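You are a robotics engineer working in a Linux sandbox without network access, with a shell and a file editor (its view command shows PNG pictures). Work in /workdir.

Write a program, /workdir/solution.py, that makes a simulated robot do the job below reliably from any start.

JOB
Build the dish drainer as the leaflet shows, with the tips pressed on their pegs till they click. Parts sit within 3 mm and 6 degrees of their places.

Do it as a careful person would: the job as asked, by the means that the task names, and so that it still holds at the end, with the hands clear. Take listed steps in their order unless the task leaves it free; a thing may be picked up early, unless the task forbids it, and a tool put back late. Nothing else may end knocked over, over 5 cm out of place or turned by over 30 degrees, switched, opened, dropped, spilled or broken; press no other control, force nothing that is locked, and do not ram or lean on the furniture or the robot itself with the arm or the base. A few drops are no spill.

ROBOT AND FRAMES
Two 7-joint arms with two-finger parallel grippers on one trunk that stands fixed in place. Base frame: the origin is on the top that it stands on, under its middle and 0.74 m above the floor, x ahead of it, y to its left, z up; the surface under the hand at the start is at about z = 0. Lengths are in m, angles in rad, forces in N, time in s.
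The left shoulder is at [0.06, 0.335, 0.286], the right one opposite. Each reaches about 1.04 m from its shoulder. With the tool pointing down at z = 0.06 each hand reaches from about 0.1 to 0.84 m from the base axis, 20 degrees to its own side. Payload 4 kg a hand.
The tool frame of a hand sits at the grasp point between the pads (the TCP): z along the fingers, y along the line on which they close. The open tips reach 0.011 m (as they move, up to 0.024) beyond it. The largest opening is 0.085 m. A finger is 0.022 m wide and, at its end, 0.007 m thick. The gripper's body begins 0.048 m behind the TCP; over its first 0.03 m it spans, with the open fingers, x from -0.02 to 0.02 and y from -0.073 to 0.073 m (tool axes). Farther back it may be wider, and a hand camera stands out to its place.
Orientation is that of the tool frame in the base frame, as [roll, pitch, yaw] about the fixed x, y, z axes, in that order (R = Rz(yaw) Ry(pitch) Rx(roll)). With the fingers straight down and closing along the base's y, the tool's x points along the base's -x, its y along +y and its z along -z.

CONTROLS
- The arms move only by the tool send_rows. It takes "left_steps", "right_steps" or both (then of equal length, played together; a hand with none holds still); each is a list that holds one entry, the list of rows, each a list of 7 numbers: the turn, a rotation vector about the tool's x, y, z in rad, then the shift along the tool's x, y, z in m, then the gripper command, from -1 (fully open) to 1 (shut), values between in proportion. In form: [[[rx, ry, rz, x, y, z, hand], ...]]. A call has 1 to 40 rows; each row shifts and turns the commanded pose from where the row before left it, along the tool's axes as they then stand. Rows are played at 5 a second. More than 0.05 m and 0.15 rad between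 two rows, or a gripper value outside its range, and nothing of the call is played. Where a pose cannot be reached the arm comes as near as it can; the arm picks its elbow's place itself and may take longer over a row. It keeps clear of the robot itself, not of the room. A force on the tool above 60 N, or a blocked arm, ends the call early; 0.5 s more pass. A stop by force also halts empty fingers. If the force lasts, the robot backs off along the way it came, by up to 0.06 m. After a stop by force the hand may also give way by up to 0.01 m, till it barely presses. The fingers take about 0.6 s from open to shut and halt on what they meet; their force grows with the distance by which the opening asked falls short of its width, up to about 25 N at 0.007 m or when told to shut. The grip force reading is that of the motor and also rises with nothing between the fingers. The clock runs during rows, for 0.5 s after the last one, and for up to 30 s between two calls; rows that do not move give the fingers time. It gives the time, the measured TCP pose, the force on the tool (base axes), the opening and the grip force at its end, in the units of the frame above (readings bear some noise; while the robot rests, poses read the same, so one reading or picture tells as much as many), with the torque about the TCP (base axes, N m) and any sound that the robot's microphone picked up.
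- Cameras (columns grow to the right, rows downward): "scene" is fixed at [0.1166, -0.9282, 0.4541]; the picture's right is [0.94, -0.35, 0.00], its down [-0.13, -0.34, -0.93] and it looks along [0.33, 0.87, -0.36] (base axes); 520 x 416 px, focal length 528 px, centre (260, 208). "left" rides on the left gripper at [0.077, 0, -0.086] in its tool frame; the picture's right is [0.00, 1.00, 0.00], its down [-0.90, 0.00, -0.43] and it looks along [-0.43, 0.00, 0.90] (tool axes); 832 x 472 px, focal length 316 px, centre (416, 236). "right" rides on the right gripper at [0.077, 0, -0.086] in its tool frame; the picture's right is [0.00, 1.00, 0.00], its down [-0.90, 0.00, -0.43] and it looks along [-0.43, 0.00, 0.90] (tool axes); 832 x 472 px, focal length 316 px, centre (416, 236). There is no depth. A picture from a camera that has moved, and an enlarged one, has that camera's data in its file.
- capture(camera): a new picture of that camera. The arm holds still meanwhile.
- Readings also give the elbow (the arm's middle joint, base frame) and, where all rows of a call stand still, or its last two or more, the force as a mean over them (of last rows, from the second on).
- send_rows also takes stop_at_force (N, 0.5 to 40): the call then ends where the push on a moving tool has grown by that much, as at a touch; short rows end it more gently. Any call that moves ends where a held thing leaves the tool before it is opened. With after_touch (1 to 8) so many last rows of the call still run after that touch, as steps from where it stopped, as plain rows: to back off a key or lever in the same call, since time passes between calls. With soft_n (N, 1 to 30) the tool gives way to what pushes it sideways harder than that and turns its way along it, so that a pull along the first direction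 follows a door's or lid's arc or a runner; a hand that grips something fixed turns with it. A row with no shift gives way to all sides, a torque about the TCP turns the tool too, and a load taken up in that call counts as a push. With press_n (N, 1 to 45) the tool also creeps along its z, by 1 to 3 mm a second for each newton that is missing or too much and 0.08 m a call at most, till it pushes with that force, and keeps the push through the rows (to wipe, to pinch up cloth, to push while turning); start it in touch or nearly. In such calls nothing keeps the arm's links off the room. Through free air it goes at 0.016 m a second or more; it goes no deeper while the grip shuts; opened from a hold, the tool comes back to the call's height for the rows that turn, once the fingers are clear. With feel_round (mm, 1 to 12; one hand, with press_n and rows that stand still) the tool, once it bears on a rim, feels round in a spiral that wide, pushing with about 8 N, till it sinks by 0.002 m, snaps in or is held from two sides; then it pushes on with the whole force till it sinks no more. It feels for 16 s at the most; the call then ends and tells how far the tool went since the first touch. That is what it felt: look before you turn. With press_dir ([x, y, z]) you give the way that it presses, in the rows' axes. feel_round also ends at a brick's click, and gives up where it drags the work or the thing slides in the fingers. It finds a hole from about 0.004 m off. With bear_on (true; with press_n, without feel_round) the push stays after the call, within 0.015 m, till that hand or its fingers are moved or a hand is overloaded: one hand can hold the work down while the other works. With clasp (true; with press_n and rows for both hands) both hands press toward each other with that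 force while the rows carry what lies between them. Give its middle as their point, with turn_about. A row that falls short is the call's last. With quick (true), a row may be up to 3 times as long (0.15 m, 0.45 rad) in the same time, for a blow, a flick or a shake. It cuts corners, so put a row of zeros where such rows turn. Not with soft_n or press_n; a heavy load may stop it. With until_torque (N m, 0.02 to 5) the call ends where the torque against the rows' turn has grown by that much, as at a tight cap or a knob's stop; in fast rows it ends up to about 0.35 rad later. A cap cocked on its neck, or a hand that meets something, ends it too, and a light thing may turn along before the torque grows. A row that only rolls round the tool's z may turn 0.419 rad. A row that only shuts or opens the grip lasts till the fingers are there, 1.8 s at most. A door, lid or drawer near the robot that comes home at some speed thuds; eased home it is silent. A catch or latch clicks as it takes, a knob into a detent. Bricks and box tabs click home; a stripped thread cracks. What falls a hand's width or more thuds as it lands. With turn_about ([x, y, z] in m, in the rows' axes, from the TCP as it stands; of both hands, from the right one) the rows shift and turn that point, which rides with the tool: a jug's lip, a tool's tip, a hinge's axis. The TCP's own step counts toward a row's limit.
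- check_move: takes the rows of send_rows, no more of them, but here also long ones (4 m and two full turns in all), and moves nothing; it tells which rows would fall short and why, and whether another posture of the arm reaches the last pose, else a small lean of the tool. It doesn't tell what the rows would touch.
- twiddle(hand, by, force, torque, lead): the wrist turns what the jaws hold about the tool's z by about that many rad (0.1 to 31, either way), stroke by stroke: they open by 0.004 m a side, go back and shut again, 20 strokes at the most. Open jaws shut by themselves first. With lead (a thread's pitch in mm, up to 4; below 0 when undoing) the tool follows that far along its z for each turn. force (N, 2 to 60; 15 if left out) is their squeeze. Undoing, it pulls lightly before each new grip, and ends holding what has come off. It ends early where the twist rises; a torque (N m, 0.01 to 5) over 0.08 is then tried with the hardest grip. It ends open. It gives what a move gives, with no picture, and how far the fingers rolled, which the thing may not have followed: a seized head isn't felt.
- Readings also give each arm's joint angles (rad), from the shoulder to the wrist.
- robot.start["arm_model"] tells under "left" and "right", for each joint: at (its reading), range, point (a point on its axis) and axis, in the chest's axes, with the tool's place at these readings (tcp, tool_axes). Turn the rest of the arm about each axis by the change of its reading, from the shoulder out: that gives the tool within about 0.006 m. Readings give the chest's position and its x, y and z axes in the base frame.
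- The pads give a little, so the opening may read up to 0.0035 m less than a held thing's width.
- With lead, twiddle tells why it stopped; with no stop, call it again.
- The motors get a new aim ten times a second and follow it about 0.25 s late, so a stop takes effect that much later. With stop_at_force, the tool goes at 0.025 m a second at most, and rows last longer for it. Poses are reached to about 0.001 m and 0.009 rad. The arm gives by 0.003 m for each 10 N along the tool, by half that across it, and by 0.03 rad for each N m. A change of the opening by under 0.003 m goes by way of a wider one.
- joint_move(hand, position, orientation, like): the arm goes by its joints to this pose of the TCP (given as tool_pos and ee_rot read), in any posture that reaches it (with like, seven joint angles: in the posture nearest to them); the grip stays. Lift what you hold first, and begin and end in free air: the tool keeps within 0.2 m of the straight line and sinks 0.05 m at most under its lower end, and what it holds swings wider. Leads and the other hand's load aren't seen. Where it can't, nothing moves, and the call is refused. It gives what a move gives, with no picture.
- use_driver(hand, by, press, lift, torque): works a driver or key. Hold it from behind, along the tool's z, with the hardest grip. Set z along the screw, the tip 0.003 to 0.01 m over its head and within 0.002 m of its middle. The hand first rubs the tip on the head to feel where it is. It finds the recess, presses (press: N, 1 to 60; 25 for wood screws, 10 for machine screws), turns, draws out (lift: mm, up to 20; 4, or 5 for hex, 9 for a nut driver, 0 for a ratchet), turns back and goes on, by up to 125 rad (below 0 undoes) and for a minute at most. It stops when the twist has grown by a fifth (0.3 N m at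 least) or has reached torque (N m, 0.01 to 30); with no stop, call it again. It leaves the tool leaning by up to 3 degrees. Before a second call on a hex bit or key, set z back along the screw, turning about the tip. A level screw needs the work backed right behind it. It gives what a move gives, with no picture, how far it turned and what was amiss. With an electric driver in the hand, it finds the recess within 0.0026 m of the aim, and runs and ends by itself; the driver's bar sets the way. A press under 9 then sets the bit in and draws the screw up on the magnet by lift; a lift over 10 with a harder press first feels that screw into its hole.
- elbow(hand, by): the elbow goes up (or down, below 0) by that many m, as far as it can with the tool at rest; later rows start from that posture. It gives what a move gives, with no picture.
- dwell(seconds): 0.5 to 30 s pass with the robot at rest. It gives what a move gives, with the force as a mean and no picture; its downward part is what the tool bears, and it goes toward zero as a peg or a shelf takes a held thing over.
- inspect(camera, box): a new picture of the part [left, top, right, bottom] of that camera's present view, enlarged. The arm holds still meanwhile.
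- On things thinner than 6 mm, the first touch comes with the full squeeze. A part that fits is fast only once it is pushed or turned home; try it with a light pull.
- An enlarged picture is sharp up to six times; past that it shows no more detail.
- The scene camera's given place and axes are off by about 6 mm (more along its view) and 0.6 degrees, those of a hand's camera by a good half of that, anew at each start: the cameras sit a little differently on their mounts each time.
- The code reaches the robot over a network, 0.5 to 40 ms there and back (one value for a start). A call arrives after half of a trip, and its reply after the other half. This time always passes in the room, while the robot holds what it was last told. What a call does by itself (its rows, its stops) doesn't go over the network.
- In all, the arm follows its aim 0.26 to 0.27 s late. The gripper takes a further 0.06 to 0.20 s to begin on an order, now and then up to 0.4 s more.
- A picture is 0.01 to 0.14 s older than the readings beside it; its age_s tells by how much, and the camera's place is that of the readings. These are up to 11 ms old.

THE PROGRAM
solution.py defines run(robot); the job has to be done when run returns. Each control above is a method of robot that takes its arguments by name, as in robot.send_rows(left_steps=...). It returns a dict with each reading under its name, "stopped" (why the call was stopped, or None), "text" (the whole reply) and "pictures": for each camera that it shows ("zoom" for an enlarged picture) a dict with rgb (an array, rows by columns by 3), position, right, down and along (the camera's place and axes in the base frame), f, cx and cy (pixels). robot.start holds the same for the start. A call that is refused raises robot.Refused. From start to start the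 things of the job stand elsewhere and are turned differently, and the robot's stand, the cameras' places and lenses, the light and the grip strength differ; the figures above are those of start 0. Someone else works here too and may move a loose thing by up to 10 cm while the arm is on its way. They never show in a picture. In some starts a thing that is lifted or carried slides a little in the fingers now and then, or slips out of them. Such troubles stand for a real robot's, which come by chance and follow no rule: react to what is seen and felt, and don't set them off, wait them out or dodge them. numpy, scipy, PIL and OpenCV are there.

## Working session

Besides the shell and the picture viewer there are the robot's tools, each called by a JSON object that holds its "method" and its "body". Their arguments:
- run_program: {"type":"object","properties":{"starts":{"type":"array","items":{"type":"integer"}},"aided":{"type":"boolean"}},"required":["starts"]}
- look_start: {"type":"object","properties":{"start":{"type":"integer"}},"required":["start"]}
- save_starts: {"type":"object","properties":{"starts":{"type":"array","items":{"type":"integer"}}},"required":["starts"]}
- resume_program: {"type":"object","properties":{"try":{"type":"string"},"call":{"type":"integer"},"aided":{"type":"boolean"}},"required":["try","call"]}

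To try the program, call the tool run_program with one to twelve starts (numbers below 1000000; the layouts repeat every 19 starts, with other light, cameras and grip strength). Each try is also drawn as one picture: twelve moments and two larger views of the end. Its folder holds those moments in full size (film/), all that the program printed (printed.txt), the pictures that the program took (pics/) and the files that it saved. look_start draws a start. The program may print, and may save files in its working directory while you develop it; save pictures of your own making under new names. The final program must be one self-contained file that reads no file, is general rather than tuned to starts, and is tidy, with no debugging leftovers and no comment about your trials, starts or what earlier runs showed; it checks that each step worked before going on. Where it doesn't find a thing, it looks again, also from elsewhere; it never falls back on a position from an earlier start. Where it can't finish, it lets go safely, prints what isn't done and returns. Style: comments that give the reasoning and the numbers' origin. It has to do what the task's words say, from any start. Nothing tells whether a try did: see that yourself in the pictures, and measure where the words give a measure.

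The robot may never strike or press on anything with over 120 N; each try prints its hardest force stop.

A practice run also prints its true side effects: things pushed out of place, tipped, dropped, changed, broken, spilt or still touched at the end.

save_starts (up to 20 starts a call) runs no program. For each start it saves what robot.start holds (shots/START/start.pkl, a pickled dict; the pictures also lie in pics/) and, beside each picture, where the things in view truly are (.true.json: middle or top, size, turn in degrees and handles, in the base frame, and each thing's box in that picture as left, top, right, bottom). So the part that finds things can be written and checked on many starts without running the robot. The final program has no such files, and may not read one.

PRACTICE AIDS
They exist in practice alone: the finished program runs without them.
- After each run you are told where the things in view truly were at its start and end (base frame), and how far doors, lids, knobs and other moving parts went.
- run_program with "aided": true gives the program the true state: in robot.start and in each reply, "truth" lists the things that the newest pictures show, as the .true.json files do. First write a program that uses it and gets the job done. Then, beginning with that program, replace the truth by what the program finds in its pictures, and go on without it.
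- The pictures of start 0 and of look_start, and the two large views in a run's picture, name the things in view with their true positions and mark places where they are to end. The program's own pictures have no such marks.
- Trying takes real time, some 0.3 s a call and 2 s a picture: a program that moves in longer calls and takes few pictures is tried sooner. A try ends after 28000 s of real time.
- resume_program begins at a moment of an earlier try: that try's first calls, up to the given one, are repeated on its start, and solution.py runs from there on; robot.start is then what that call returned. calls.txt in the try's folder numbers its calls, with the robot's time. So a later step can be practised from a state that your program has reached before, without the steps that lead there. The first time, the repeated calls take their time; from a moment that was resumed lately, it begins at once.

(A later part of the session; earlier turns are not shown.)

```bash
cd /workdir; cat dev/src/d_motion.py dev/src/e_plan.py
```

```text
# ---------------------------------------------------------------------------------------------
# Moving
# ---------------------------------------------------------------------------------------------

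UPPER_ARM, FOREARM, WRIST_TO_TCP = 0.421, 0.314, 0.310  # from the robot's arm model
# From shoulder to wrist it is 0.243 m at the elbow's end stop and 0.735 m with the arm straight.
LEAST_SPAN, MOST_SPAN = 0.255, 0.72
FULL_OPENING = 0.085
ROWS_A_CALL = 40
STILL = [0.0] * 6


def tool_pose(position, yaw, tilt=(0.0, 0.0)):
    """The tool pointing down, turned by `yaw`, then tilted by a level rotation vector."""
    return shift(*position) @ turn(*tilt) @ turn(z=yaw) @ HAND_DOWN


def yaw_and_tilt(pose):
    x, y, z = pose[:3, 2]
    tilt = np.array([y, -x]) * np.arctan2(np.hypot(x, y), -z) / max(np.hypot(x, y), 1e-9)
    return heading(turn(*-tilt) @ pose @ HAND_DOWN), tilt


def raised(pose, by):
    return shift(z=by) @ pose


def backed(pose, by):
    """The tool's pose drawn back along its fingers."""
    return pose @ shift(z=-by)


def straight(start, goal, stride, angle_stride=0.1):
    """Poses along the straight way from start to goal, without the start."""
    step = step_of(inverse(start) @ goal)
    count = int(np.ceil(max(np.linalg.norm(step[:3]) / stride,
                            np.linalg.norm(step[3:]) / angle_stride, 1e-6)))
    return [start @ pose_of(step * (k + 1) / count) for k in range(count)]


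class Arm:
    """One arm with its gripper and camera. `state` is shared and holds the newest readings."""

    def __init__(self, robot, state, side):
        self.robot, self.state, self.side = robot, state, side
        self.sign = 1 if side == "left" else -1
        chest = np.array(robot.start["chest position"])
        self.shoulder = chest + robot.start["arm_model"][side]["point"][1]
        self.grip_order = -1.0
        self.heard = ""
        self.lens = Lens()
        self.mount = None
        self.full_view = robot.start["pictures"][side]
        self.failed = []  # poses that the arm fell short of, or where it met something

    def call(self, control, **arguments):
        try:
            return getattr(self.robot, control)(**arguments)
        except self.robot.Refused as refusal:
            raise Trouble(f"{control} was refused: {refusal}") from refusal

    # Readings

    def read(self, name):
        return np.array(self.state[f"{self.side}_{name}"])

    @property
    def pose(self):
        pose = shift(*self.read("tool_pos"))
        pose[:3, :3] = Rotation.from_euler("xyz", self.read("ee_rot")).as_matrix()
        return pose

    @property
    def opening(self):
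        return float(self.read("opening"))

    def hand(self):
        return Thing("hand", self.pose, finger_shape(round(self.opening / MM)) + HAND_SHAPE)

    # Posture. With the elbow up the wrist lies in the upright plane through the shoulder, and the
    # last joint reads pi - winding: how far the hand is turned from facing its own shoulder.

    def wrist(self, pose):
        return pose[:3, 3] - WRIST_TO_TCP * pose[:3, 2] - self.shoulder

    def polar(self, pose):
        """Distance and bearing of the wrist from the shoulder's axis, and the winding."""
        x, y, _ = self.wrist(pose)
        bearing = np.arctan2(y, x)
        return np.hypot(x, y), bearing, self.sign * (yaw_and_tilt(pose)[0] - bearing) % (2 * np.pi)

    def posture(self, pose):
        """Joint angles of the elbow-up posture for a pose, or None if it is out of reach."""
        radius, bearing, winding = self.polar(pose)
        height = self.wrist(pose)[2]
        span = np.hypot(radius, height)
        if not LEAST_SPAN < span < MOST_SPAN or radius < 0.15:
            return None
        elbow = np.arccos((span ** 2 - UPPER_ARM ** 2 - FOREARM ** 2) / (2 * UPPER_ARM * FOREARM))
        shoulder = (np.pi / 2 - np.arctan2(height, radius)
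                    - np.arctan2(FOREARM * np.sin(elbow), UPPER_ARM + FOREARM * np.cos(elbow)))
        fingers = pose[:3, 2] @ (turn(z=bearing) @ turn(y=shoulder + elbow))[:3, :3]
        # To tilt the hand sideways the forearm rolls, and the last joint has to make up for that.
        roll = np.arctan2(fingers[1], max(fingers[0], 0.25))
        return [-self.sign * bearing, shoulder, 0.0, elbow, self.sign * roll,
                np.arccos(np.clip(fingers[2], -1, 1)), np.pi - winding - self.sign * roll]

    def can_take(self, pose):
        """Whether the pose leaves the wrist's joints (ends at 2.04 and 3.05 rad) some room."""
        joints = self.posture(pose)
        return joints is not None and joints[5] < 1.9 and abs(joints[6]) < 2.6

    def has_strayed(self):
        """After slanted poses the elbow may be left far to one side, or the forearm rolled over."""
        joints = np.abs(self.read("joint angles"))
        return joints[2] > 1.5 or joints[4] > 1.7

    def within_reach(self, pose):
        """The pose, shifted toward the shoulder or away from it as far as the elbow needs."""
        x, y, z = self.wrist(pose)
        least, most = [np.sqrt(max(span ** 2 - z ** 2, 0.16 ** 2))
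                       for span in (LEAST_SPAN + MM, MOST_SPAN - MM)]
        stretch = np.clip(np.hypot(x, y), least, most) / np.hypot(x, y) - 1
        return shift(stretch * x, stretch * y) @ pose

    def swing(self, start, goal):
        """Poses from start to goal that go round the shoulder and keep off the wrist's stop."""
        ends = [np.r_[self.polar(end), end[2, 3], yaw_and_tilt(end)[1]] for end in (start, goal)]
        if abs(wrap(ends[0][2])) < 0.7:  # near its stop only the joint tells the winding
            wound = np.pi - self.read("joint angles")[6]
            ends[0][2] = wound + wrap(ends[0][2] - wound)

        def between(share):
            radius, bearing, winding, height, *tilt = ends[0] + (ends[1] - ends[0]) * share
            pose = tool_pose([0, 0, height], bearing + self.sign * winding, tilt)
            wrist = self.shoulder[:2] + radius * np.array([np.cos(bearing), np.sin(bearing)])
            pose[:2, 3] = wrist + WRIST_TO_TCP * pose[:2, 2]
            return self.within_reach(pose)

        coarse = [between(share) for share in np.linspace(0, 1, 9)]
        steps = np.array([step_of(inverse(a) @ b) for a, b in zip(coarse, coarse[1:])])
        rows = 8 * max(np.linalg.norm(steps[:, :3], axis=1).max() / 0.045,
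                       np.linalg.norm(steps[:, 3:], axis=1).max() / 0.135)
        # Easing in and out spares the grip; the middle rows are then 1.25 times the mean.
        shares = np.linspace(0, 1, int(rows * 1.25) + 2)[1:]
        return [between(0.5 * s + 0.5 * s * s * (3 - 2 * s)) for s in shares]

    # Rows

    def rows(self, poses, longest=(0.049, 0.148)):
        rows, last = [], self.pose
        for goal in poses:
            for pose in straight(last, goal, *longest):
                step = step_of(inverse(last) @ pose)
                rows.append([float(v) for v in (*step[3:], *step[:3], self.grip_order)])
                last = pose
        return rows

    def reaches(self, poses):
        """Whether the robot says that it can follow these poses from where it is."""
        some = poses[::-int(np.ceil(len(poses) / ROWS_A_CALL))][::-1]
        reply = self.call("check_move", **{f"{self.side}_steps": [self.rows(some, (1, 4))]})
        if "fall short" in reply["text"]: note('    check_move !!', reply["text"][:200])  # LOG
        return "fall short" not in reply["text"]

    def send(self, rows, **options):
        """Plays rows; gives why they were stopped, or None."""
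        for first in range(0, len(rows), ROWS_A_CALL):
            steps = {f"{self.side}_steps": [rows[first:first + ROWS_A_CALL]]}
            reply = self.call("send_rows", **steps, **options)
            self.state.update(reply)
            self.heard += str(reply.get("heard") or "")
            if reply.get("heard"): note('    heard', reply["heard"])  # LOG
            if reply["stopped"] and "as was asked" not in reply["stopped"] and "amount asked" not in reply["stopped"]: note('    STOPPED', reply["stopped"][:100])  # LOG
            if reply["stopped"]:
                return reply["stopped"]
        return None

    def follow(self, poses):
        return self.send(self.rows(poses) + [STILL + [self.grip_order]])

    def settle(self, goal, point=(0, 0, 0), within=0.5 * MM, tries=3):
        """Corrects till `point` (tool frame) is where the goal has it. The arm's aim moves in
        steps of about 1 mm and half a degree, so the turn is put right first, then the point."""
        for attempt in range(tries):
            pose = self.pose
            if attempt == 0 and angle_between(pose, goal) > 0.4 * DEG:
                self.follow(straight(pose, goal, 0.01, 0.05))
                continue
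            miss = apply(goal, point) - apply(pose, point)
            if np.abs(miss * [1, 1, 0.5]).max() < within:
                break
            self.follow(straight(pose, shift(*miss) @ pose, 0.01))

    def feel_toward(self, goal, force, stride=5 * MM):
        """Moves the tool till it meets `force` newtons; tells whether it did. The arm stops a
        row late, so a short `stride` makes the touch gentle."""
        return self.send(self.rows(straight(self.pose, goal, stride, 0.05)), stop_at_force=force)

    def feel(self, by, force, stride=3 * MM):
        return self.feel_toward(shift(*by) @ self.pose, force, stride)

    def press(self, force, rows, **options):
        """Bears down with `force` newtons for so many rows."""
        self.send([STILL + [self.grip_order]] * rows, press_n=force,
                  press_dir=(-self.pose[2, :3]).tolist(), **options)

    def twist(self, torque):
        """Turns about the vertical by up to 3 degrees, till it meets this torque."""
        pose = self.pose
        poses = [about(shift(*pose[:3, 3]), turn(z=k * 0.25 * DEG)) @ pose for k in range(1, 13)]
        self.send(self.rows(poses), until_torque=torque)

    def set_opening(self, width):
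        self.grip_order = float(np.clip(1 - 2 * width / FULL_OPENING, -1, 1))
        self.send([STILL + [self.grip_order]] * 2)

    def unfold(self, goal):
        """Goes by the joints to the elbow-up posture of a pose, from whatever posture."""
        angles = Rotation.from_matrix(goal[:3, :3]).as_euler("xyz")
        self.state.update(self.call(
            "joint_move", hand=self.side, position=goal[:3, 3].tolist(),
            orientation=angles.tolist(), like=[float(angle) for angle in self.posture(goal)]))

    # Pictures

    def look(self, points=None):
        """A new view; with points (base frame), enlarged to show just these."""
        picture = None
        if points is not None:
            local = apply(inverse(self.pose @ self.mount @ self.lens.offset), points)
            pixels = (local[:, :2] / np.maximum(local[:, 2:], 0.02) * self.full_view["f"]
                      + [self.full_view["cx"], self.full_view["cy"]])
            size = np.array(self.full_view["rgb"].shape[1::-1])
            low, high = pixels.min(0).clip(0, size), pixels.max(0).clip(0, size)
            half = np.maximum((high - low) / 2 + 8, size / 10)  # five times at the most
            if (half < 0.42 * size).all():
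                middle = np.clip((low + high) / 2, half, size - half)
                box = [int(v) for v in (*(middle - half), *(middle + half))]
                picture = self.call("inspect", camera=self.side, box=box)["pictures"]["zoom"]
        if picture is None:
            picture = self.call("capture", camera=self.side)["pictures"][self.side]
        if self.mount is None:
            self.mount = inverse(self.pose) @ stated_camera(picture)
        return View(picture, self.lens, stated_camera(picture) @ inverse(self.mount), self.opening)
# ---------------------------------------------------------------------------------------------
# Choosing a grip, a way, a place to look from and a place to set a part down
# ---------------------------------------------------------------------------------------------

ENTRY_ROOM, EXIT_ROOM = 12 * MM, 7 * MM  # by how much the fingers are wider than the part
HALF_FINGER = 11 * MM
WALL_X = 0.77  # the table ends at a wall 0.78 to 0.79 m ahead
ROOMY = 0.03  # more room than this is not worth anything
EASY, DEAREST = 8, 45  # costs of grips: one that needs no second thought, and the limit
MEETING = (0.40, 0.0, 0.22)  # where one hand passes a part to the other, well over the drainer
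SIGHT_LINE = [Solid(rod((77, -86), (14, -4), 5))]  # from the camera to the fingertips


def cloud_of(things, *clouds):
    """Points all over these things, sorted along x so that a slice of them is quickly found."""
    points = np.vstack([*clouds, *(thing.surface() for thing in things)])
    return np.asfortranarray(points[points[:, 0].argsort()])


def clearance(shape, pose, cloud):
    """The least distance of a shape from table, wall and a cloud, up to ROOMY."""
    corners = pose[:3, :3] @ np.vstack([solid.points for solid in shape]).T + pose[:3, 3:]
    low, high = corners.min(1), corners.max(1)
    least = min(ROOMY, low[2], WALL_X - high[0])
    if least > 0:
        first, last = np.searchsorted(cloud[:, 0], [low[0] - least, high[0] + least])
        near = cloud[first:last].T
        near = near.compress((np.abs(near - (low + high)[:, None] / 2)
                              < (high - low)[:, None] / 2 + least).all(0), 1)
        near = pose[:3, :3].T @ (near - pose[:3, 3:])
        for solid in shape:
            close = np.abs(near - solid.centre[:, None]).max(0) < solid.radius + max(least, 0)
            if close.any() and solid.look != "hole":
                heights = solid.planes[:, :3] @ near.compress(close, 1) + solid.planes[:, 3:]
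                least = min(least, heights.max(0).min())
    return least


def hand_clearance(pose, opening, cloud):
    """The hand's body is known less well than its fingers, so it keeps 8 mm more."""
    fingers = clearance(finger_shape(round(opening / MM)), pose, cloud)
    return fingers if fingers < 0 else min(fingers, clearance(HAND_SHAPE, pose, cloud) - 8 * MM)


class Site:
    """Where a part can be pinched, in the part's frame and in mm. The fingers close along the
    frame's y and come from its z, or slanted from there; their foremost corner passes the point
    by `depth`. A `flat` site is for a part that lies so low that they have to touch the floor."""

    def __init__(self, point, closing, toward, width, depth, cost, flat=False):
        self.frame = shift(*np.array(point) * MM)
        self.frame[:3, :3] = np.c_[np.cross(closing, toward), closing, toward]
        self.width, self.depth, self.cost, self.flat = width * MM, depth * MM, cost, flat

    def tool(self, slant):
        """The tool's pose. If the finger's middle can't come over the point, its corner does."""
        sine = abs(np.sin(slant))
        inward = min(HALF_FINGER, self.depth / max(2 * sine, 1e-9))
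        bite = (self.depth - inward * sine) / np.cos(slant)
< truncated lines 305-333 >
...een the tray's ribs the fingertips can only get at its upper half.
        sites = [((0, 0, 9), closing, toward, 20.5, depth, cost + (7.5 - depth) / 1.5)
                 for closing, toward, cost in ((y, -z, 0), (y, x, 0), (z, x, 1))
                 for depth in (7.5, 2.5, -1.5)]
    elif thing.kind == "divider":
        sites = [((0, 0, up), x, y, 42, 0.4, abs(up - 40) / 20, True) for up in (40, 18, 58, 75)]
    elif thing.kind == "cup":
        sites = [((63.5, 0, 70), x, z, 3, 9, 0), ((50, 0, 30), y, x, 50, 12, 0)]
        sites += [((along, 0, 14), y, -z, 50, 12, 0) for along in (0, 35)]
        sites += [((along, 12, 40), z, y, 79.5, 4, 1) for along in (0, -35, 35)]
    else:
        # Wire and sleeve are round, so the fingers can close level however the hoop is tipped.
        top, up = HOOP_HEIGHT[thing.kind], thing.pose[2, :3] + 1e-6
        places = [((s * 50, 0, top - below), z, 6, abs(below - 35) / 20)
                  for s in (-1, 1) for below in (26, 35, 44, 55)]
        places += [((along, 0, top), x, 12, 2 + abs(along) / 20) for along in (0, -20, 20)]
        sites = []
        for (point, axis, width, cost), roll in itertools.product(places, (0, -35, 35)):
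            closing = apply(turn(*axis * roll * DEG), np.cross(axis, up))
            closing /= np.linalg.norm(closing)
            sites.append((point, closing, np.cross(closing, axis), width, width / 4,
                          cost + abs(roll) / 35, True))
    return [Site(point, way * closing, *rest) for point, closing, *rest in sites for way in (1, -1)]


def likenesses(kind, pose, flipped=False):
    """The poses in which a part looks and fits as in this one. A rail and a divider are also the
    same when `flipped` over; of a round part that lies, one likeness has its y level."""
    count = 24 if kind in ROUND_KINDS else 2
    if kind in ROUND_KINDS and abs(pose[2, 2]) < 0.99:
        pose = pose @ turn(z=np.arctan2(pose[2, 1], pose[2, 0]))
    poses = [pose @ turn(z=2 * np.pi * k / count) for k in range(count)]
    if flipped and kind in ("rail", "divider"):
        poses += [like @ about(shift(*BODIES[kind][2][:3, 3]), HAND_DOWN) for like in poses]
    return poses


class Grip:
    """One way to take a part and bring it to a goal."""

    def __init__(self, arm, thing, site, tool, cost, picking, placing):
        self.arm, self.thing, self.site, self.cost = arm, thing, site, cost
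        self.held = inverse(tool)  # the part's pose in the tool frame
        # The part's poses; how wide the fingers come; how far over its goal the part is let go.
        self.start, self.opening, _ = picking
        self.goal, _, self.short = placing

    def tool_for(self, pose):
        """The tool's pose that has the part at this one."""
        return pose @ inverse(self.held)


def pose_cost(arm, pose):
    """Best is an upright hand on its own side, well inside its reach and far from the wrist's
    stop and from poses that have failed."""
    slant = np.pi - lean(pose)
    if slant > 80 * DEG or not arm.can_take(pose):
        return np.inf
    radius, _, winding = arm.polar(pose)
    failures = sum(distance(pose, other) < 0.1 and angle_between(pose, other) < 10 * DEG
                   for other in arm.failed)
    return (slant / (25 * DEG) + (max(slant - 30 * DEG, 0) / (20 * DEG)) ** 2 + 3 * abs(pose[2, 1])
            + (max(0.32 - radius, radius - 0.6, 0) / 0.06) ** 2
            + (max(-arm.sign * pose[1, 3] - 0.05, 0) / 0.09) ** 2
            + 0.3 * abs(winding - np.pi / 2) / np.pi + max(abs(winding - np.pi) - 2.1, 0)
            + 4 * failures)


def best_end(arm, ends, tool, width, ways, cloud, limit):
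    """Of the poses `ends` of a part, the one at which the hand (`tool`, in the part's frame) fits
    best. Shut, it goes straight up or down; open, along its fingers. `ways` lists (opening, height
    over the end, cost). Gives the cost and (end, opening, height), or None for these."""
    options = [(pose_cost(arm, end @ tool), end) for end in ends]
    options = [(cost + extra, end, opening, short) for cost, end in options
               for opening, short, extra in ways if cost + extra < limit]
    best = None
    for cost, end, opening, short in sorted(options, key=lambda option: option[0]):
        if cost >= limit:
            break
        pose = raised(end @ tool, short)
        checks = ([(raised(pose, up), width) for up in (0, 0.02, 0.05)]
                  + [(backed(pose, back), opening) for back in (0, 0.015, 0.04, 0.07)])
        room = ROOMY
        for check in checks:
            if room > MM:
                room = min(room, hand_clearance(*check, cloud))
        if room > MM:
            blind = clearance(SIGHT_LINE, pose, cloud) < 0
            cost += max(4.9 * MM - room, 0) / (2 * MM) + 2 * blind
            if cost < limit:
                limit, best = cost, (end, opening, short)
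    return limit, best


def choose_grip(arms, thing, sites, goals, cloud, limit, may_fall=False, giver=None):
    """The cheapest grip with which an arm gets at both the part and one of the goals, or None.
    If the part `may_fall` the last few millimetres, the fingers needn't fit in at the goal. A
    `giver` is the other hand, which holds the part till it is taken."""
    starts = likenesses(thing.kind, thing.pose, True)
    at_start = cloud_of([giver], cloud) if giver else cloud
    own = cloud_of([Thing(thing.kind, shift(z=1))])
    options = []
    for site, slant in itertools.product(sites, np.arange(-60, 61, 15) * DEG):
        tool = site.tool(slant)
        # The camera can't see a long part's foot behind the fingers.
        behind = 0 if thing.kind == "rail" else max(-inverse(tool)[0, 3] - 0.015, 0) / 0.015
        # Slanted, only a finger's corner gets down to a part that lies flat.
        by_corner = site.flat * abs(slant) / (10 * DEG)
        options.append((site.cost + behind + by_corner, abs(slant) / (25 * DEG), site, tool))
    best = None
    for cost, least_more, site, tool in sorted(options, key=lambda option: option[0] + option[1]):
        if cost + least_more >= limit:
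            break
        wide, narrow = [min(site.width + room, FULL_OPENING) for room in (ENTRY_ROOM, EXIT_ROOM)]
        if any(hand_clearance(raised(backed(tool, by), 1), narrow, own) < MM for by in (0, 0.015)):
            continue
        entries = [(wide, 0, 0), (narrow, 0, 1.5)]
        falls = [(narrow, short * MM, short / 3) for short in ((0, 6, 11) if may_fall else (0,))]
        for arm in arms:
            first, picking = best_end(arm, starts, tool, site.width, entries, at_start,
                                      limit - cost)
            if picking:
                second, placing = best_end(arm, goals, tool, site.width, falls, cloud,
                                           limit - cost - first)
                if placing:
                    limit = cost + first + second
                    best = Grip(arm, thing, site, tool, limit, picking, placing)
    return best


def seat_grip(arms, thing, home, cloud, limit=DEAREST, giver=None):
    return choose_grip(arms, thing, firm_sites(thing.kind), likenesses(thing.kind, home), cloud,
                       limit, giver=giver)


def handover_grip(arms, thing, home, cloud, limit=DEAREST):
    """A grip that holds a part out, its top leaning toward the other hand, so that this one can
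    take it to its home. Its cost is that of both grips."""
    middle = inverse(shift(*BODIES[thing.kind][2][:3, 3]))
    offers = []
    for (giver, taker), site in itertools.product((arms, arms[::-1]), spare_sites(thing)):
        goals = [shift(*MEETING) @ turn(x=-taker.sign * 45 * DEG) @ turn(z=spin * DEG) @ middle
                 for spin in range(0, 360, 30)]
        grip = choose_grip([giver], thing, [site], goals, cloud, limit)
        if grip:
            offers.append((grip, taker))
    best = None
    for grip, taker in sorted(offers, key=lambda offer: offer[0].cost):
        fingers = [finger_shape(round(width / MM)) for width in (grip.site.width, grip.opening)]
        hand = Thing("hand", grip.tool_for(grip.goal), sum(fingers, HAND_SHAPE))
        onward = seat_grip([taker], Thing(thing.kind, grip.goal), home, cloud,
                           min(limit - grip.cost, 2 * EASY), hand)
        if onward:
            grip.cost += onward.cost
            limit, best = grip.cost, grip
    return best


def stopover_grip(arms, thing, home, cloud, area):
    """A grip that lays a part on a free spot, best where it can then be taken to its home. Its
    cost is that of all the grips."""
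    turns = [np.eye(4)] if thing.kind in ON_THE_TABLE else []
    turns += ([turn(y=-np.pi / 2)] if thing.kind in ROUND_KINDS
              else [turn(x=np.pi / 2), turn(x=-np.pi / 2)])
    if thing.kind == "tip":  # one that stands on its head topples once it leans by over 42 degrees
        turns.append(turn(y=-120 * DEG))
    # Sorting out the grips that have no room at the part spares most of the search.
    sites = [site for site in firm_sites(thing.kind) + spare_sites(thing) if choose_grip(
        arms, thing, [site], likenesses(thing.kind, thing.pose, True), cloud, DEAREST)]
    best = None
    for turned in turns:
        goals = free_poses(thing.kind, turned, area, cloud)
        for _ in range(6):
            grip = choose_grip(arms, thing, sites, goals, cloud, DEAREST, may_fall=True)
            if grip is None:
                break
            laid = Thing(thing.kind, grip.goal)
            onward = (seat_grip(arms, laid, home, cloud, 2 * EASY)
                      or handover_grip(arms, laid, home, cloud, 3 * EASY))
            grip.cost += onward.cost if onward else DEAREST
            if best is None or grip.cost < best.cost:
                best = grip
            if best.cost < 3 * EASY:
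                return best
            goals = [goal for goal in goals if goal is not grip.goal]
    return best


def free_poses(kind, turned, area, cloud):
    """Poses on the table for a part that is turned so: for each of twelve headings, three places
    with room round it, near the middle of the arms' reach."""
    taken = KDTree(cloud[:, :2])
    rest = resting(kind, turned)
    points = Thing(kind, rest).surface()
    points = points[::len(points) // 60 + 1]
    spots = np.mgrid[0.2:0.6:0.025, area[0][1] + 0.12:area[1][1] - 0.1:0.025].reshape(2, -1).T
    poses = []
    for yaw in np.arange(12) * np.pi / 6:
        footprint = apply(turn(z=yaw), points)[:, :2]
        room = taken.query(spots[:, None] + footprint, distance_upper_bound=0.07)[0].min(1)
        worth = np.where(room > 0.015, np.minimum(room, 0.07), -9)
        worth -= 0.12 * np.linalg.norm((spots - [0.38, 0]) * [2, 1], axis=1)
        for _ in range(3):
            if worth.max() > -1:
                spot = spots[worth.argmax()]
                poses.append(shift(*spot) @ turn(z=yaw) @ rest)
                worth[np.linalg.norm(spots - spot, axis=1) < 0.18] = -9
    return poses


def shove_for(arms, thing, cloud):
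    """A stroke of the shut fingers that pushes a part out of a spot where they can't get round
    it. Gives the arm and the tool's first and last pose, or None."""
    own, aim = thing.surface(), apply(thing.pose, BODIES[thing.kind][2][:3, 3])
    cloud = cloud[np.linalg.norm(cloud[:, :2] - aim[:2], axis=1) < 0.4]
    walls = KDTree(cloud[cloud[:, 2] > own[:, 2].min() + 2 * MM, :2])
    strokes = []
    for bearing in np.arange(0, 360, 5) * DEG:
        way = turn(z=bearing)[:3, 0]
        for length in np.arange(0.01, 0.16, 0.01):
            # A part that only grazes something slides along it.
            pushed = shift(*way * length + 3 * MM * UP) @ thing.pose
            if clearance(thing.shape, pushed, cloud) < -3 * MM:
                break
            room = min(walls.query((aim + way * length)[:2])[0], 0.06)
            if length > 0.025:
                strokes.append((room - 0.1 * length, bearing, length))
    with_part = cloud_of([thing], cloud)
    for _, bearing, length in sorted(strokes, reverse=True):
        along = shift(*aim[:2]) @ turn(z=bearing)
        ahead = apply(inverse(along), own)
        ahead = ahead[np.abs(ahead[:, 1]) < HALF_FINGER]
        low, high = ahead[:, 2].min(), ahead[:, 2].max()
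        height = low + max(0.2 * (high - low), 1.5 * MM) + finger_reach(0)
        for arm, yaw in itertools.product(arms, (90, -90, 0, 180)):
            first, last = [along @ tool_pose([ahead[:, 0].min() + x, 0, height], yaw * DEG)
                           for x in (-0.017, length - 0.011)]
            checks = ([(raised(first, up), with_part) for up in (0, 0.02, 0.05, 0.09)]
                      + [(pose, cloud) for pose in straight(first, last, 0.015)]
                      + [(raised(last, up), cloud) for up in (0.02, 0.05, 0.09)])
            if max(pose_cost(arm, first), pose_cost(arm, last)) < EASY / 2 \
                    and all(hand_clearance(pose, 0, points) > MM for pose, points in checks):
                return arm, first, last
    return None


def viewpoint(arm, target, away, winding, cloud, aside):
    """A pose with the fingers pointing at the target from about `away`, or so far `aside` of it
    toward the camera, with room round the hand and about this winding; slanted or further off
    where that is needed."""
    x, y, _ = target - arm.shoulder
    yaw = np.arctan2(y, x) + arm.sign * winding * DEG
    tilts = [(0, 0)] + [slant * DEG * np.array([np.cos(way), np.sin(way)])
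                        for slant in (15, 30) for way in np.arange(8) * np.pi / 4]
    options = list(itertools.product(tilts, (0, 0.05, 0.1), {aside, 0}))
    poses = [tool_pose(target, yaw, tilt) @ shift(out, 0, -away - more)
             for tilt, more, out in options]
    costs = [pose_cost(arm, pose) + 30 * (more + aside - out)
             for pose, (_, more, out) in zip(poses, options)]
    for k in np.argsort(costs):
        if costs[k] < np.inf and hand_clearance(poses[k], arm.opening, cloud) > 0.018:
            return poses[k]
    return None


def route(arm, goal, cloud, load, lowest=0.0):
    """Three lists of poses that lead up, round the shoulder and down to the goal, as low as leaves
    2 cm of room, or else 1 cm. `load` is the shape of what is held, in the tool frame."""
    start = arm.pose
    heights = np.arange(max(min(max(start[2, 3], goal[2, 3]), 0.2), lowest), 0.52, 0.025)
    for room, height in itertools.product((0.02, 0.008), heights):
        rise, descent = [[end] + [arm.within_reach(pose) for pose in
                                  straight(end, raised(end, max(height - end[2, 3], 0)), 0.03)]
                         for end in (start, goal)]
        way = arm.swing(rise[-1], descent[-1])
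        if all(hand_clearance(pose, arm.opening, cloud) > room - 5 * MM
               and (not load or clearance(load, pose, cloud) > room) for pose in way[::-1]):
            return rise[1:], way, descent[::-1]
    raise Trouble("there is no free way for the hand")
```

```bash
cd /workdir; cat dev/src/f_bench.py
```

```text
# ---------------------------------------------------------------------------------------------
# The drainer's seats, and what is known of the table
# ---------------------------------------------------------------------------------------------

HOLE_DEPTH = 22
TIP_BORE = 14.4


class Seat:
    """A place in the drainer. `depth` is how far its part sinks from the first touch till home."""

    def __init__(self, name, kind, depth_mm, offset, on=()):
        self.name, self.kind, self.depth = name, kind, depth_mm * MM
        self.offset = offset
        self.on = on  # the seats whose parts carry this one; the tray if there are none
        self.part = None
        self.clicked = False
        self.done = False

    def bases(self, tray):
        return [seat.part for seat in self.on] or [tray]

    def pose(self, tray):
        if len(self.on) < 2:
            return self.bases(tray)[0].pose @ self.offset
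        a, b = [(nearest_like("rail", rail.pose, tray.pose) @ self.offset)[:3, 3]
                for rail in self.bases(tray)]
        return shift(*(a + b) / 2) @ turn(z=np.arctan2(b[1] - a[1], b[0] - a[0]))


def leaflet_seats():
    """The seats in the leaflet's order. Each hoop goes in while one of its sides is still free."""
    def at(x=0.0, y=0.0, z=0.0, yaw=0.0):
        return shift(x * MM, y * MM, z * MM) @ turn(z=yaw * DEG)

    rails = [Seat(f"rail {k + 1}", "rail", 29 - FLOOR, at(RAIL_X, s * RAIL_Y, FLOOR))
             for k, s in enumerate((1, -1))]
    hoops = [Seat(f"hoop {k + 3}", "low hoop" if k > 0 else "tall hoop", HOLE_DEPTH,
                  at(k * HOOP_PITCH, 0, 22 - HOLE_DEPTH), rails) for k in (1, 0, -1, -2, 2)]
    pegs = [Seat(f"peg {k + 1}", "peg", 30 - FLOOR, at(SOCKET_X, s * SOCKET_Y, FLOOR))
            for k, s in enumerate((1, 0, -1))]
    tips = [Seat(f"tip {k + 1}", "tip", TIP_BORE, at(z=100 - TIP_BORE), [peg])
            for k, peg in enumerate(pegs)]
    cup = Seat("cup", "cup", 20 - FLOOR, at(CUP_X, 0, FLOOR, 90))
    dividers = [Seat(f"divider {k + 1}", "divider", 76.5, at(s * SLOT_Y, 0, 3, 90), [cup])
                for k, s in enumerate((1, -1))]
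    return rails + hoops + pegs + tips + [cup] + dividers


def nearest_like(kind, goal, pose):
    """Of the poses that are as good as `goal` for such a part, the one nearest to `pose`."""
    angle = heading(inverse(goal) @ pose)
    return goal @ turn(z=angle if kind in ROUND_KINDS else np.round(angle / np.pi) * np.pi)


def box_round(pose, half_x, half_y, heights):
    return apply(pose, block(half_x, half_y, heights) * MM)


def camera_down(x, y, height, yaw):
    """The tool's pose with its camera at this place, looking straight down."""
    pose = tool_pose([0, 0, 0], yaw) @ turn(y=np.arctan2(0.43, 0.90))
    return shift(*(np.array([x, y, height]) - apply(pose, [0.077, 0, -0.086]))) @ pose


# Camera places (x, y, winding in degrees), 0.47 m up, that together show the whole table, and a
# second set for what the first leaves hidden.
SURVEYS = [{"left": [(0.38, 0.30, 270), (0.38, 0.36, 90), (0.38, 0.08, 90)],
            "right": [(0.38, -0.50, 270), (0.38, -0.38, 90), (0.38, -0.12, 90)]},
           {"left": [(0.52, 0.35, 180), (0.30, 0.15, 120), (0.50, 0.10, 90)],
            "right": [(0.55, -0.45, 180), (0.30, -0.55, 120), (0.28, -0.15, 120),
                      (0.52, -0.20, 90)]}]
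EMPTY = 1.2 * MM  # the thinnest thing held, the cup's wall, reads 2.6 mm


class Bench:
    """The arms and the things round them: moves among these, and looks that keep track of them."""

    def __init__(self, robot):
        self.state = dict(robot.start)
        self.arms = [Arm(robot, self.state, side) for side in ("left", "right")]
        self.seats = leaflet_seats()
        self.area = (np.array([0.03, -0.75]), np.array([WALL_X, 0.55]))
        self.tray = None
        self.tray_for = {}  # where each arm found it
        self.seen_by = None  # the arm whose measure of the drainer holds now
        self.fixtures = [Thing("robot", np.eye(4), ROBOT_SHAPE)]
        self.loose = []
        self.astray = None  # a part that has to be looked for, at the pose where it last was
        self.working = None
        self.grip = None  # while a part is held

    def drainer(self):
        return [thing for thing in [self.tray] + [seat.part for seat in self.seats] if thing]

    def things(self, but=None):
        """All that is known to be in the working arm's way."""
        hands = [arm.hand() for arm in self.arms if self.is_out(arm) and arm is not self.working]
        return [thing for thing in self.drainer() + self.loose + self.fixtures + hands
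                if thing is not but]

    def shift_drainer(self, change):
        for thing in self.drainer():
            thing.pose = change @ thing.pose

    def lose(self, thing, text):
        """Notes that a part has to be looked for, and gives the trouble to raise."""
        self.loose = [other for other in self.loose if other is not thing]
        self.astray = thing
        return Trouble(text)

    # Getting about

    def check_hold(self):
        grip = self.grip
        if grip:
            grip.thing.pose = grip.arm.pose @ grip.held
            if grip.arm.opening < EMPTY:
                note('  DROPPED !!', pp(grip.thing.pose), grip.arm.opening, self.state['clock'])  # LOG
                self.grip = None
                raise self.lose(grip.thing, "it slipped out of the fingers")

    def move(self, arm, poses):
        stopped = arm.follow(poses)
        if stopped:
            arm.follow([])  # the fingers need a moment to show whether they are empty
        self.check_hold()
        if stopped:
            raise Trouble(f"the {arm.side} arm was stopped on its way: {stopped}")

    def go(self, arm, goal):
        """Takes the hand to a pose, over all that is on the table."""
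        grip = self.grip if self.grip and self.grip.arm is arm else None
        load = moved(grip.thing.shape, grip.held) if grip else ()
        cloud = cloud_of(self.things(grip and grip.thing))
        way = sum(route(arm, goal, cloud, load), [])
        if (arm.has_strayed() and not grip) or not arm.reaches(way):
            # A move by the joints may sink by 0.05 m; from 0.33 m it still clears the leaflet.
            note('    by joints !!', arm.read('joint angles'))  # LOG
            rise, _, way = route(arm, goal, cloud, load, 0.33)
            self.move(arm, rise)
            arm.unfold(way[0])
        self.move(arm, way)
        if distance(arm.pose, goal) > 8 * MM or angle_between(arm.pose, goal) > 3 * DEG:
            arm.failed.append(goal)
            raise Trouble(f"the {arm.side} arm fell short of its pose")

    def rest_pose(self, arm):
        return camera_down(0.36, arm.sign * 0.42, 0.47, arm.sign * np.pi / 2)

    def is_out(self, arm):
        return distance(arm.pose, self.rest_pose(arm)) > 0.03

    def other(self, arm):
        return self.arms[arm is self.arms[0]]

    def take_over(self, arm):
        """Clears the other arm away unless it holds a part. The arms disagree by a millimetre or
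        two about where the tray is, so the drainer is shifted to where this one found it."""
        other = self.other(arm)
        if self.is_out(other) and not (self.grip and self.grip.arm is other):
            self.working = other
            self.go(other, self.rest_pose(other))
        if len(self.tray_for) == 2:
            self.shift_drainer(self.tray_for[arm] @ inverse(self.tray_for[self.seen_by]))
        self.working = self.seen_by = arm

    def unfold(self):
        for arm in self.arms:
            arm.follow(straight(arm.pose, raised(arm.pose, max(0.40 - arm.pose[2, 3], 0)), 0.04))
        for arm in sorted(self.arms, key=lambda arm: -abs(arm.pose[1, 3])):
            arm.unfold(self.rest_pose(arm))

    # Looking

    def survey(self, spots):
        views = []
        for arm in sorted(self.arms, key=lambda arm: self.working not in (None, arm)):
            self.take_over(arm)
            arm.set_opening(FULL_OPENING)
            for x, y, winding in spots[arm.side]:
                self.go(arm, camera_down(x, y, 0.47, arm.sign * winding * DEG))
                views.append(arm.look())
        return views

    def look_from(self, target, away, windings, points=None, aside=0.0):
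        """The working arm's views of a target, one for each winding that it has room for."""
        arm, views = self.working, []
        for winding in windings:
            cloud = cloud_of(self.things(self.grip and self.grip.thing))
            pose = viewpoint(arm, target, away, winding, cloud, aside)
            if pose is not None:
                self.go(arm, pose)
                views.append(arm.look(points))
        return views

    def look_round(self, target, away, points=None, aside=0.0):
        """Views of a target from three sides, by an arm that is near it. Views from further
        `aside` tell heights better."""
        if not self.grip:
            far = self.working.sign * target[1] < -0.08
            self.take_over(self.other(self.working) if far else self.working)
            self.working.set_opening(FULL_OPENING)
        wound = self.working.polar(self.working.pose)[2] > np.pi
        return self.look_from(target, away, (60, 180, 300)[::-1 if wound else 1], points, aside)

    def calibrate(self, arm):
        """Looks at the tray from four sides and two heights, since errors of the camera's mount
        turn with the hand and errors of its aim grow with the distance."""
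        self.take_over(arm)
        views = []
        for winding, height, x, half in ((60, 0.25, 0, 175), (140, 0.11, 90, 80),
                                         (220, 0.25, 0, 175), (300, 0.11, 90, 80)):
            middle = self.tray.pose @ shift(x * MM)
            views += self.look_from(middle[:3, 3], height, [winding],
                                    box_round(middle, half, 80, (20,)))
        share = calibrate(arm.lens, self.tray, views, self.things())
        note('calibrated', arm.side, len(views), share, pp(self.tray.pose), step_of(arm.lens.offset) * 1000, arm.lens.scale * 100)  # LOG
        self.tray_for[arm] = self.tray.pose
        return share > 0.6

    def take_stock(self, views):
        """Finds the holders and the parts that are not known yet; tells whether all are now. The
        large things come first, so that no bit of them is taken for a small one."""
        def count(kind):
            return sum(thing.kind == kind for thing in self.things())

        for holder in [holder for holder in SLOTS if not count(holder)]:
            for full in find_upright("full " + holder, 1, views, self.things(), self.area):
                parts = [Thing(kind, full.pose @ slot) for kind, slot in SLOTS[holder]]
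                self.fixtures.append(Thing(holder, full.pose))
                self.loose += parts
                for part in parts:
                    part.holder = self.fixtures[-1]
                    refit(part, views, self.things(), 3)
        for kind, wanted in ON_THE_TABLE.items():
            missing = wanted - count(kind)
            if missing > 0:
                self.loose += find_upright(kind, missing, views, self.things(), self.area)
        return len(self.loose) == len(self.seats)

    def get_bearings(self):
        self.unfold()
        views = []
        for spots in SURVEYS:
            views += self.survey(spots)
            # The dark tray and the pale leaflet stand out less from the table than the parts do.
            trays = find_upright("tray and rim", 1, views, self.things(), self.area, 0.28)
            if trays:
                break
        else:
            raise Trouble("the tray was not found")
        self.tray = Thing("tray", trays[0].pose)
        x, y, _ = self.tray.pose[:3, 3]
        # This table ends 0.58 m right of the tray; the neighbour's things begin 0.55 m left of it.
        self.area = (np.array([0.03, y - 0.6]), np.array([WALL_X, y + 0.52]))
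        self.fixtures.append(Thing("neighbour", shift(x, y)))
        self.fixtures += find_upright("leaflet", 1, views, self.things(), self.area, 0.2)
        for arm in self.arms[::-1]:
            if not (self.calibrate(arm) or self.calibrate(arm)):
                raise Trouble(f"the {arm.side} camera's pictures of the tray don't agree")
        if not self.take_stock(views):
            self.take_stock(views + self.survey(SURVEYS[1]))

    def follow_drainer(self, view):
        """Follows the drainer if it was pushed a little; tells whether it may be there still."""
        to_tray = inverse(self.tray.pose)
        whole = Thing("drainer", self.tray.pose, [
            solid for thing in self.drainer() for solid in moved(thing.shape, to_tray @ thing.pose)
            if solid.stuff != "steel"])
        others = [thing for thing in self.things() if thing not in self.drainer()]
        pose, share, length = fit(whole, [view], others, spread_of(3, 3, yaw=1), 5 * MM)
        note('  drainer', (pp(pose) - pp(whole.pose))[[0, 1, 5]], share, length, '!!' if share < 0.45 else '')  # LOG
        if share > 0.4:
            self.shift_drainer(pose @ to_tray)
        return share > 0.4 or length < 0.15

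    def find_drainer_again(self):
        place = self.tray.pose[:3, 3]
        views = self.look_round(place, 0.3)
        others = [thing for thing in self.things() if thing not in self.drainer()]
        for tray in find_upright("tray and rim", 1, views, others, area_round(place, 0.15), 0.28):
            found = nearest_like("tray", tray.pose, self.tray.pose)
            self.shift_drainer(found @ inverse(self.tray.pose))
        for view in views:
            self.follow_drainer(view)

    def pin_down(self, kind, poses):
        """Looks closely at a place where a part may lie, and gives the part if it does."""
        middle = apply(poses[0], BODIES[kind][2][:3, 3])
        size = np.linalg.norm(Thing(kind, poses[0]).corners() - middle, axis=1).max()
        half = size / MM + 15
        box = box_round(shift(*middle), half, half, (-half, half))
        views = self.look_round(middle, 0.08 + size, box, 0.06)
        if len(views) < 2:
            return None
        closer = guesses(kind, views, self.things(), area_round(middle, size + 0.02))
        value, thing = settle_on(kind, poses[:1] + (closer or [poses])[0], views, self.things())
        thing.pose = max(likenesses(kind, thing.pose, True), key=lambda pose: pose[2, 2].round(3))
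        thing.holder = next((other for other in self.fixtures if stands_in(thing, other)), None)
        if thing.holder and kind == "divider":
            thing.pose = shift(*thing.middle()[:2], 8 * MM) @ turn(z=heading(thing.holder.pose))
        # Halfway between what a part's own edges are worth (0.75) and chance ones (0.5).
        return thing if value > 0.62 else None

    def find_again(self, group, views, least):
        """Follows a thing that someone may have moved, by 0.1 m at most, with those that stand in
        it. Tells whether it was found."""
        first = group[0]
        kind = first.kind
        if len(group) > 1:
            kind = f"full {kind} with " + ", ".join(sorted(thing.kind for thing in group[1:]))
            SHAPES.setdefault(kind, sum((moved(thing.shape, inverse(first.pose) @ thing.pose)
                                         for thing in group), []))
        others = [thing for thing in self.things() if thing not in group]
        for found in find_upright(kind, 1, views, others, area_round(first.middle(), 0.14), least):
            change = found.pose @ inverse(first.pose)
            for thing in group:
                thing.pose = change @ thing.pose
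            return True
        return False

    def with_its_parts(self, thing):
        return [thing] + [part for part in self.loose if part.holder is thing]

    def follow_holder(self, holder, view):
        """Follows a holder, and what stands in it, if it was pushed a little."""
        pose, share, _ = fit(holder, [view], self.things(), spread_of(3, 3, yaw=2), 5 * MM)
        note('  holder', (pp(pose) - pp(holder.pose))[[0, 1, 5]], share, _, '!!' if share < 0.5 else '')  # LOG
        if share > 0.5:
            change = pose @ inverse(holder.pose)
            for thing in self.with_its_parts(holder):
                thing.pose = change @ thing.pose

    def follow_neighbours(self, lost, views):
        """What went wrong with a part may be due to something near it having been moved."""
        for thing in self.fixtures + self.loose:
            stands = thing.kind in (*SLOTS, *ON_THE_TABLE) and lean(thing.pose) < 2 * DEG
            if stands and distance(thing.pose, lost.pose) < 0.3 and thing is not lost.holder:
                near = open_views(thing, views)
                if near and is_gone(thing, near, self.things()):
                    self.find_again(self.with_its_parts(thing), views, SURE)

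    def search(self):
        """Looks for the part that is astray, which may lie any way: where it was, round that
        place, then over the whole table."""
        lost, self.astray = self.astray, None
        kind = lost.kind
        place = np.r_[np.clip(lost.middle()[:2], *self.area), 0]
        views = self.look_round(place, 0.3, aside=0.07)
        area = np.clip(area_round(place, 0.25), *self.area)
        self.follow_neighbours(lost, views)
        if lost.holder:
            followed = self.find_again(self.with_its_parts(lost.holder) + [lost], views, LIKELY)
            if followed and refit(lost, views, self.things(), 3) > LIKELY:
                self.loose.append(lost)
                return
        value, _ = settle_on(kind, [lost.pose], views, self.things())
        unmoved = [[lost.pose]] if value > 0.5 else []
        for spots in [None] + SURVEYS:
            if spots:
                views, area, unmoved = views + self.survey(spots), self.area, []
            for poses in unmoved + guesses(kind, views, self.things(), area):
                thing = self.pin_down(kind, poses)
                if thing:
                    self.loose.append(thing)
                    return
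        raise DeadEnd(f"the {kind} that is missing was not found")
```

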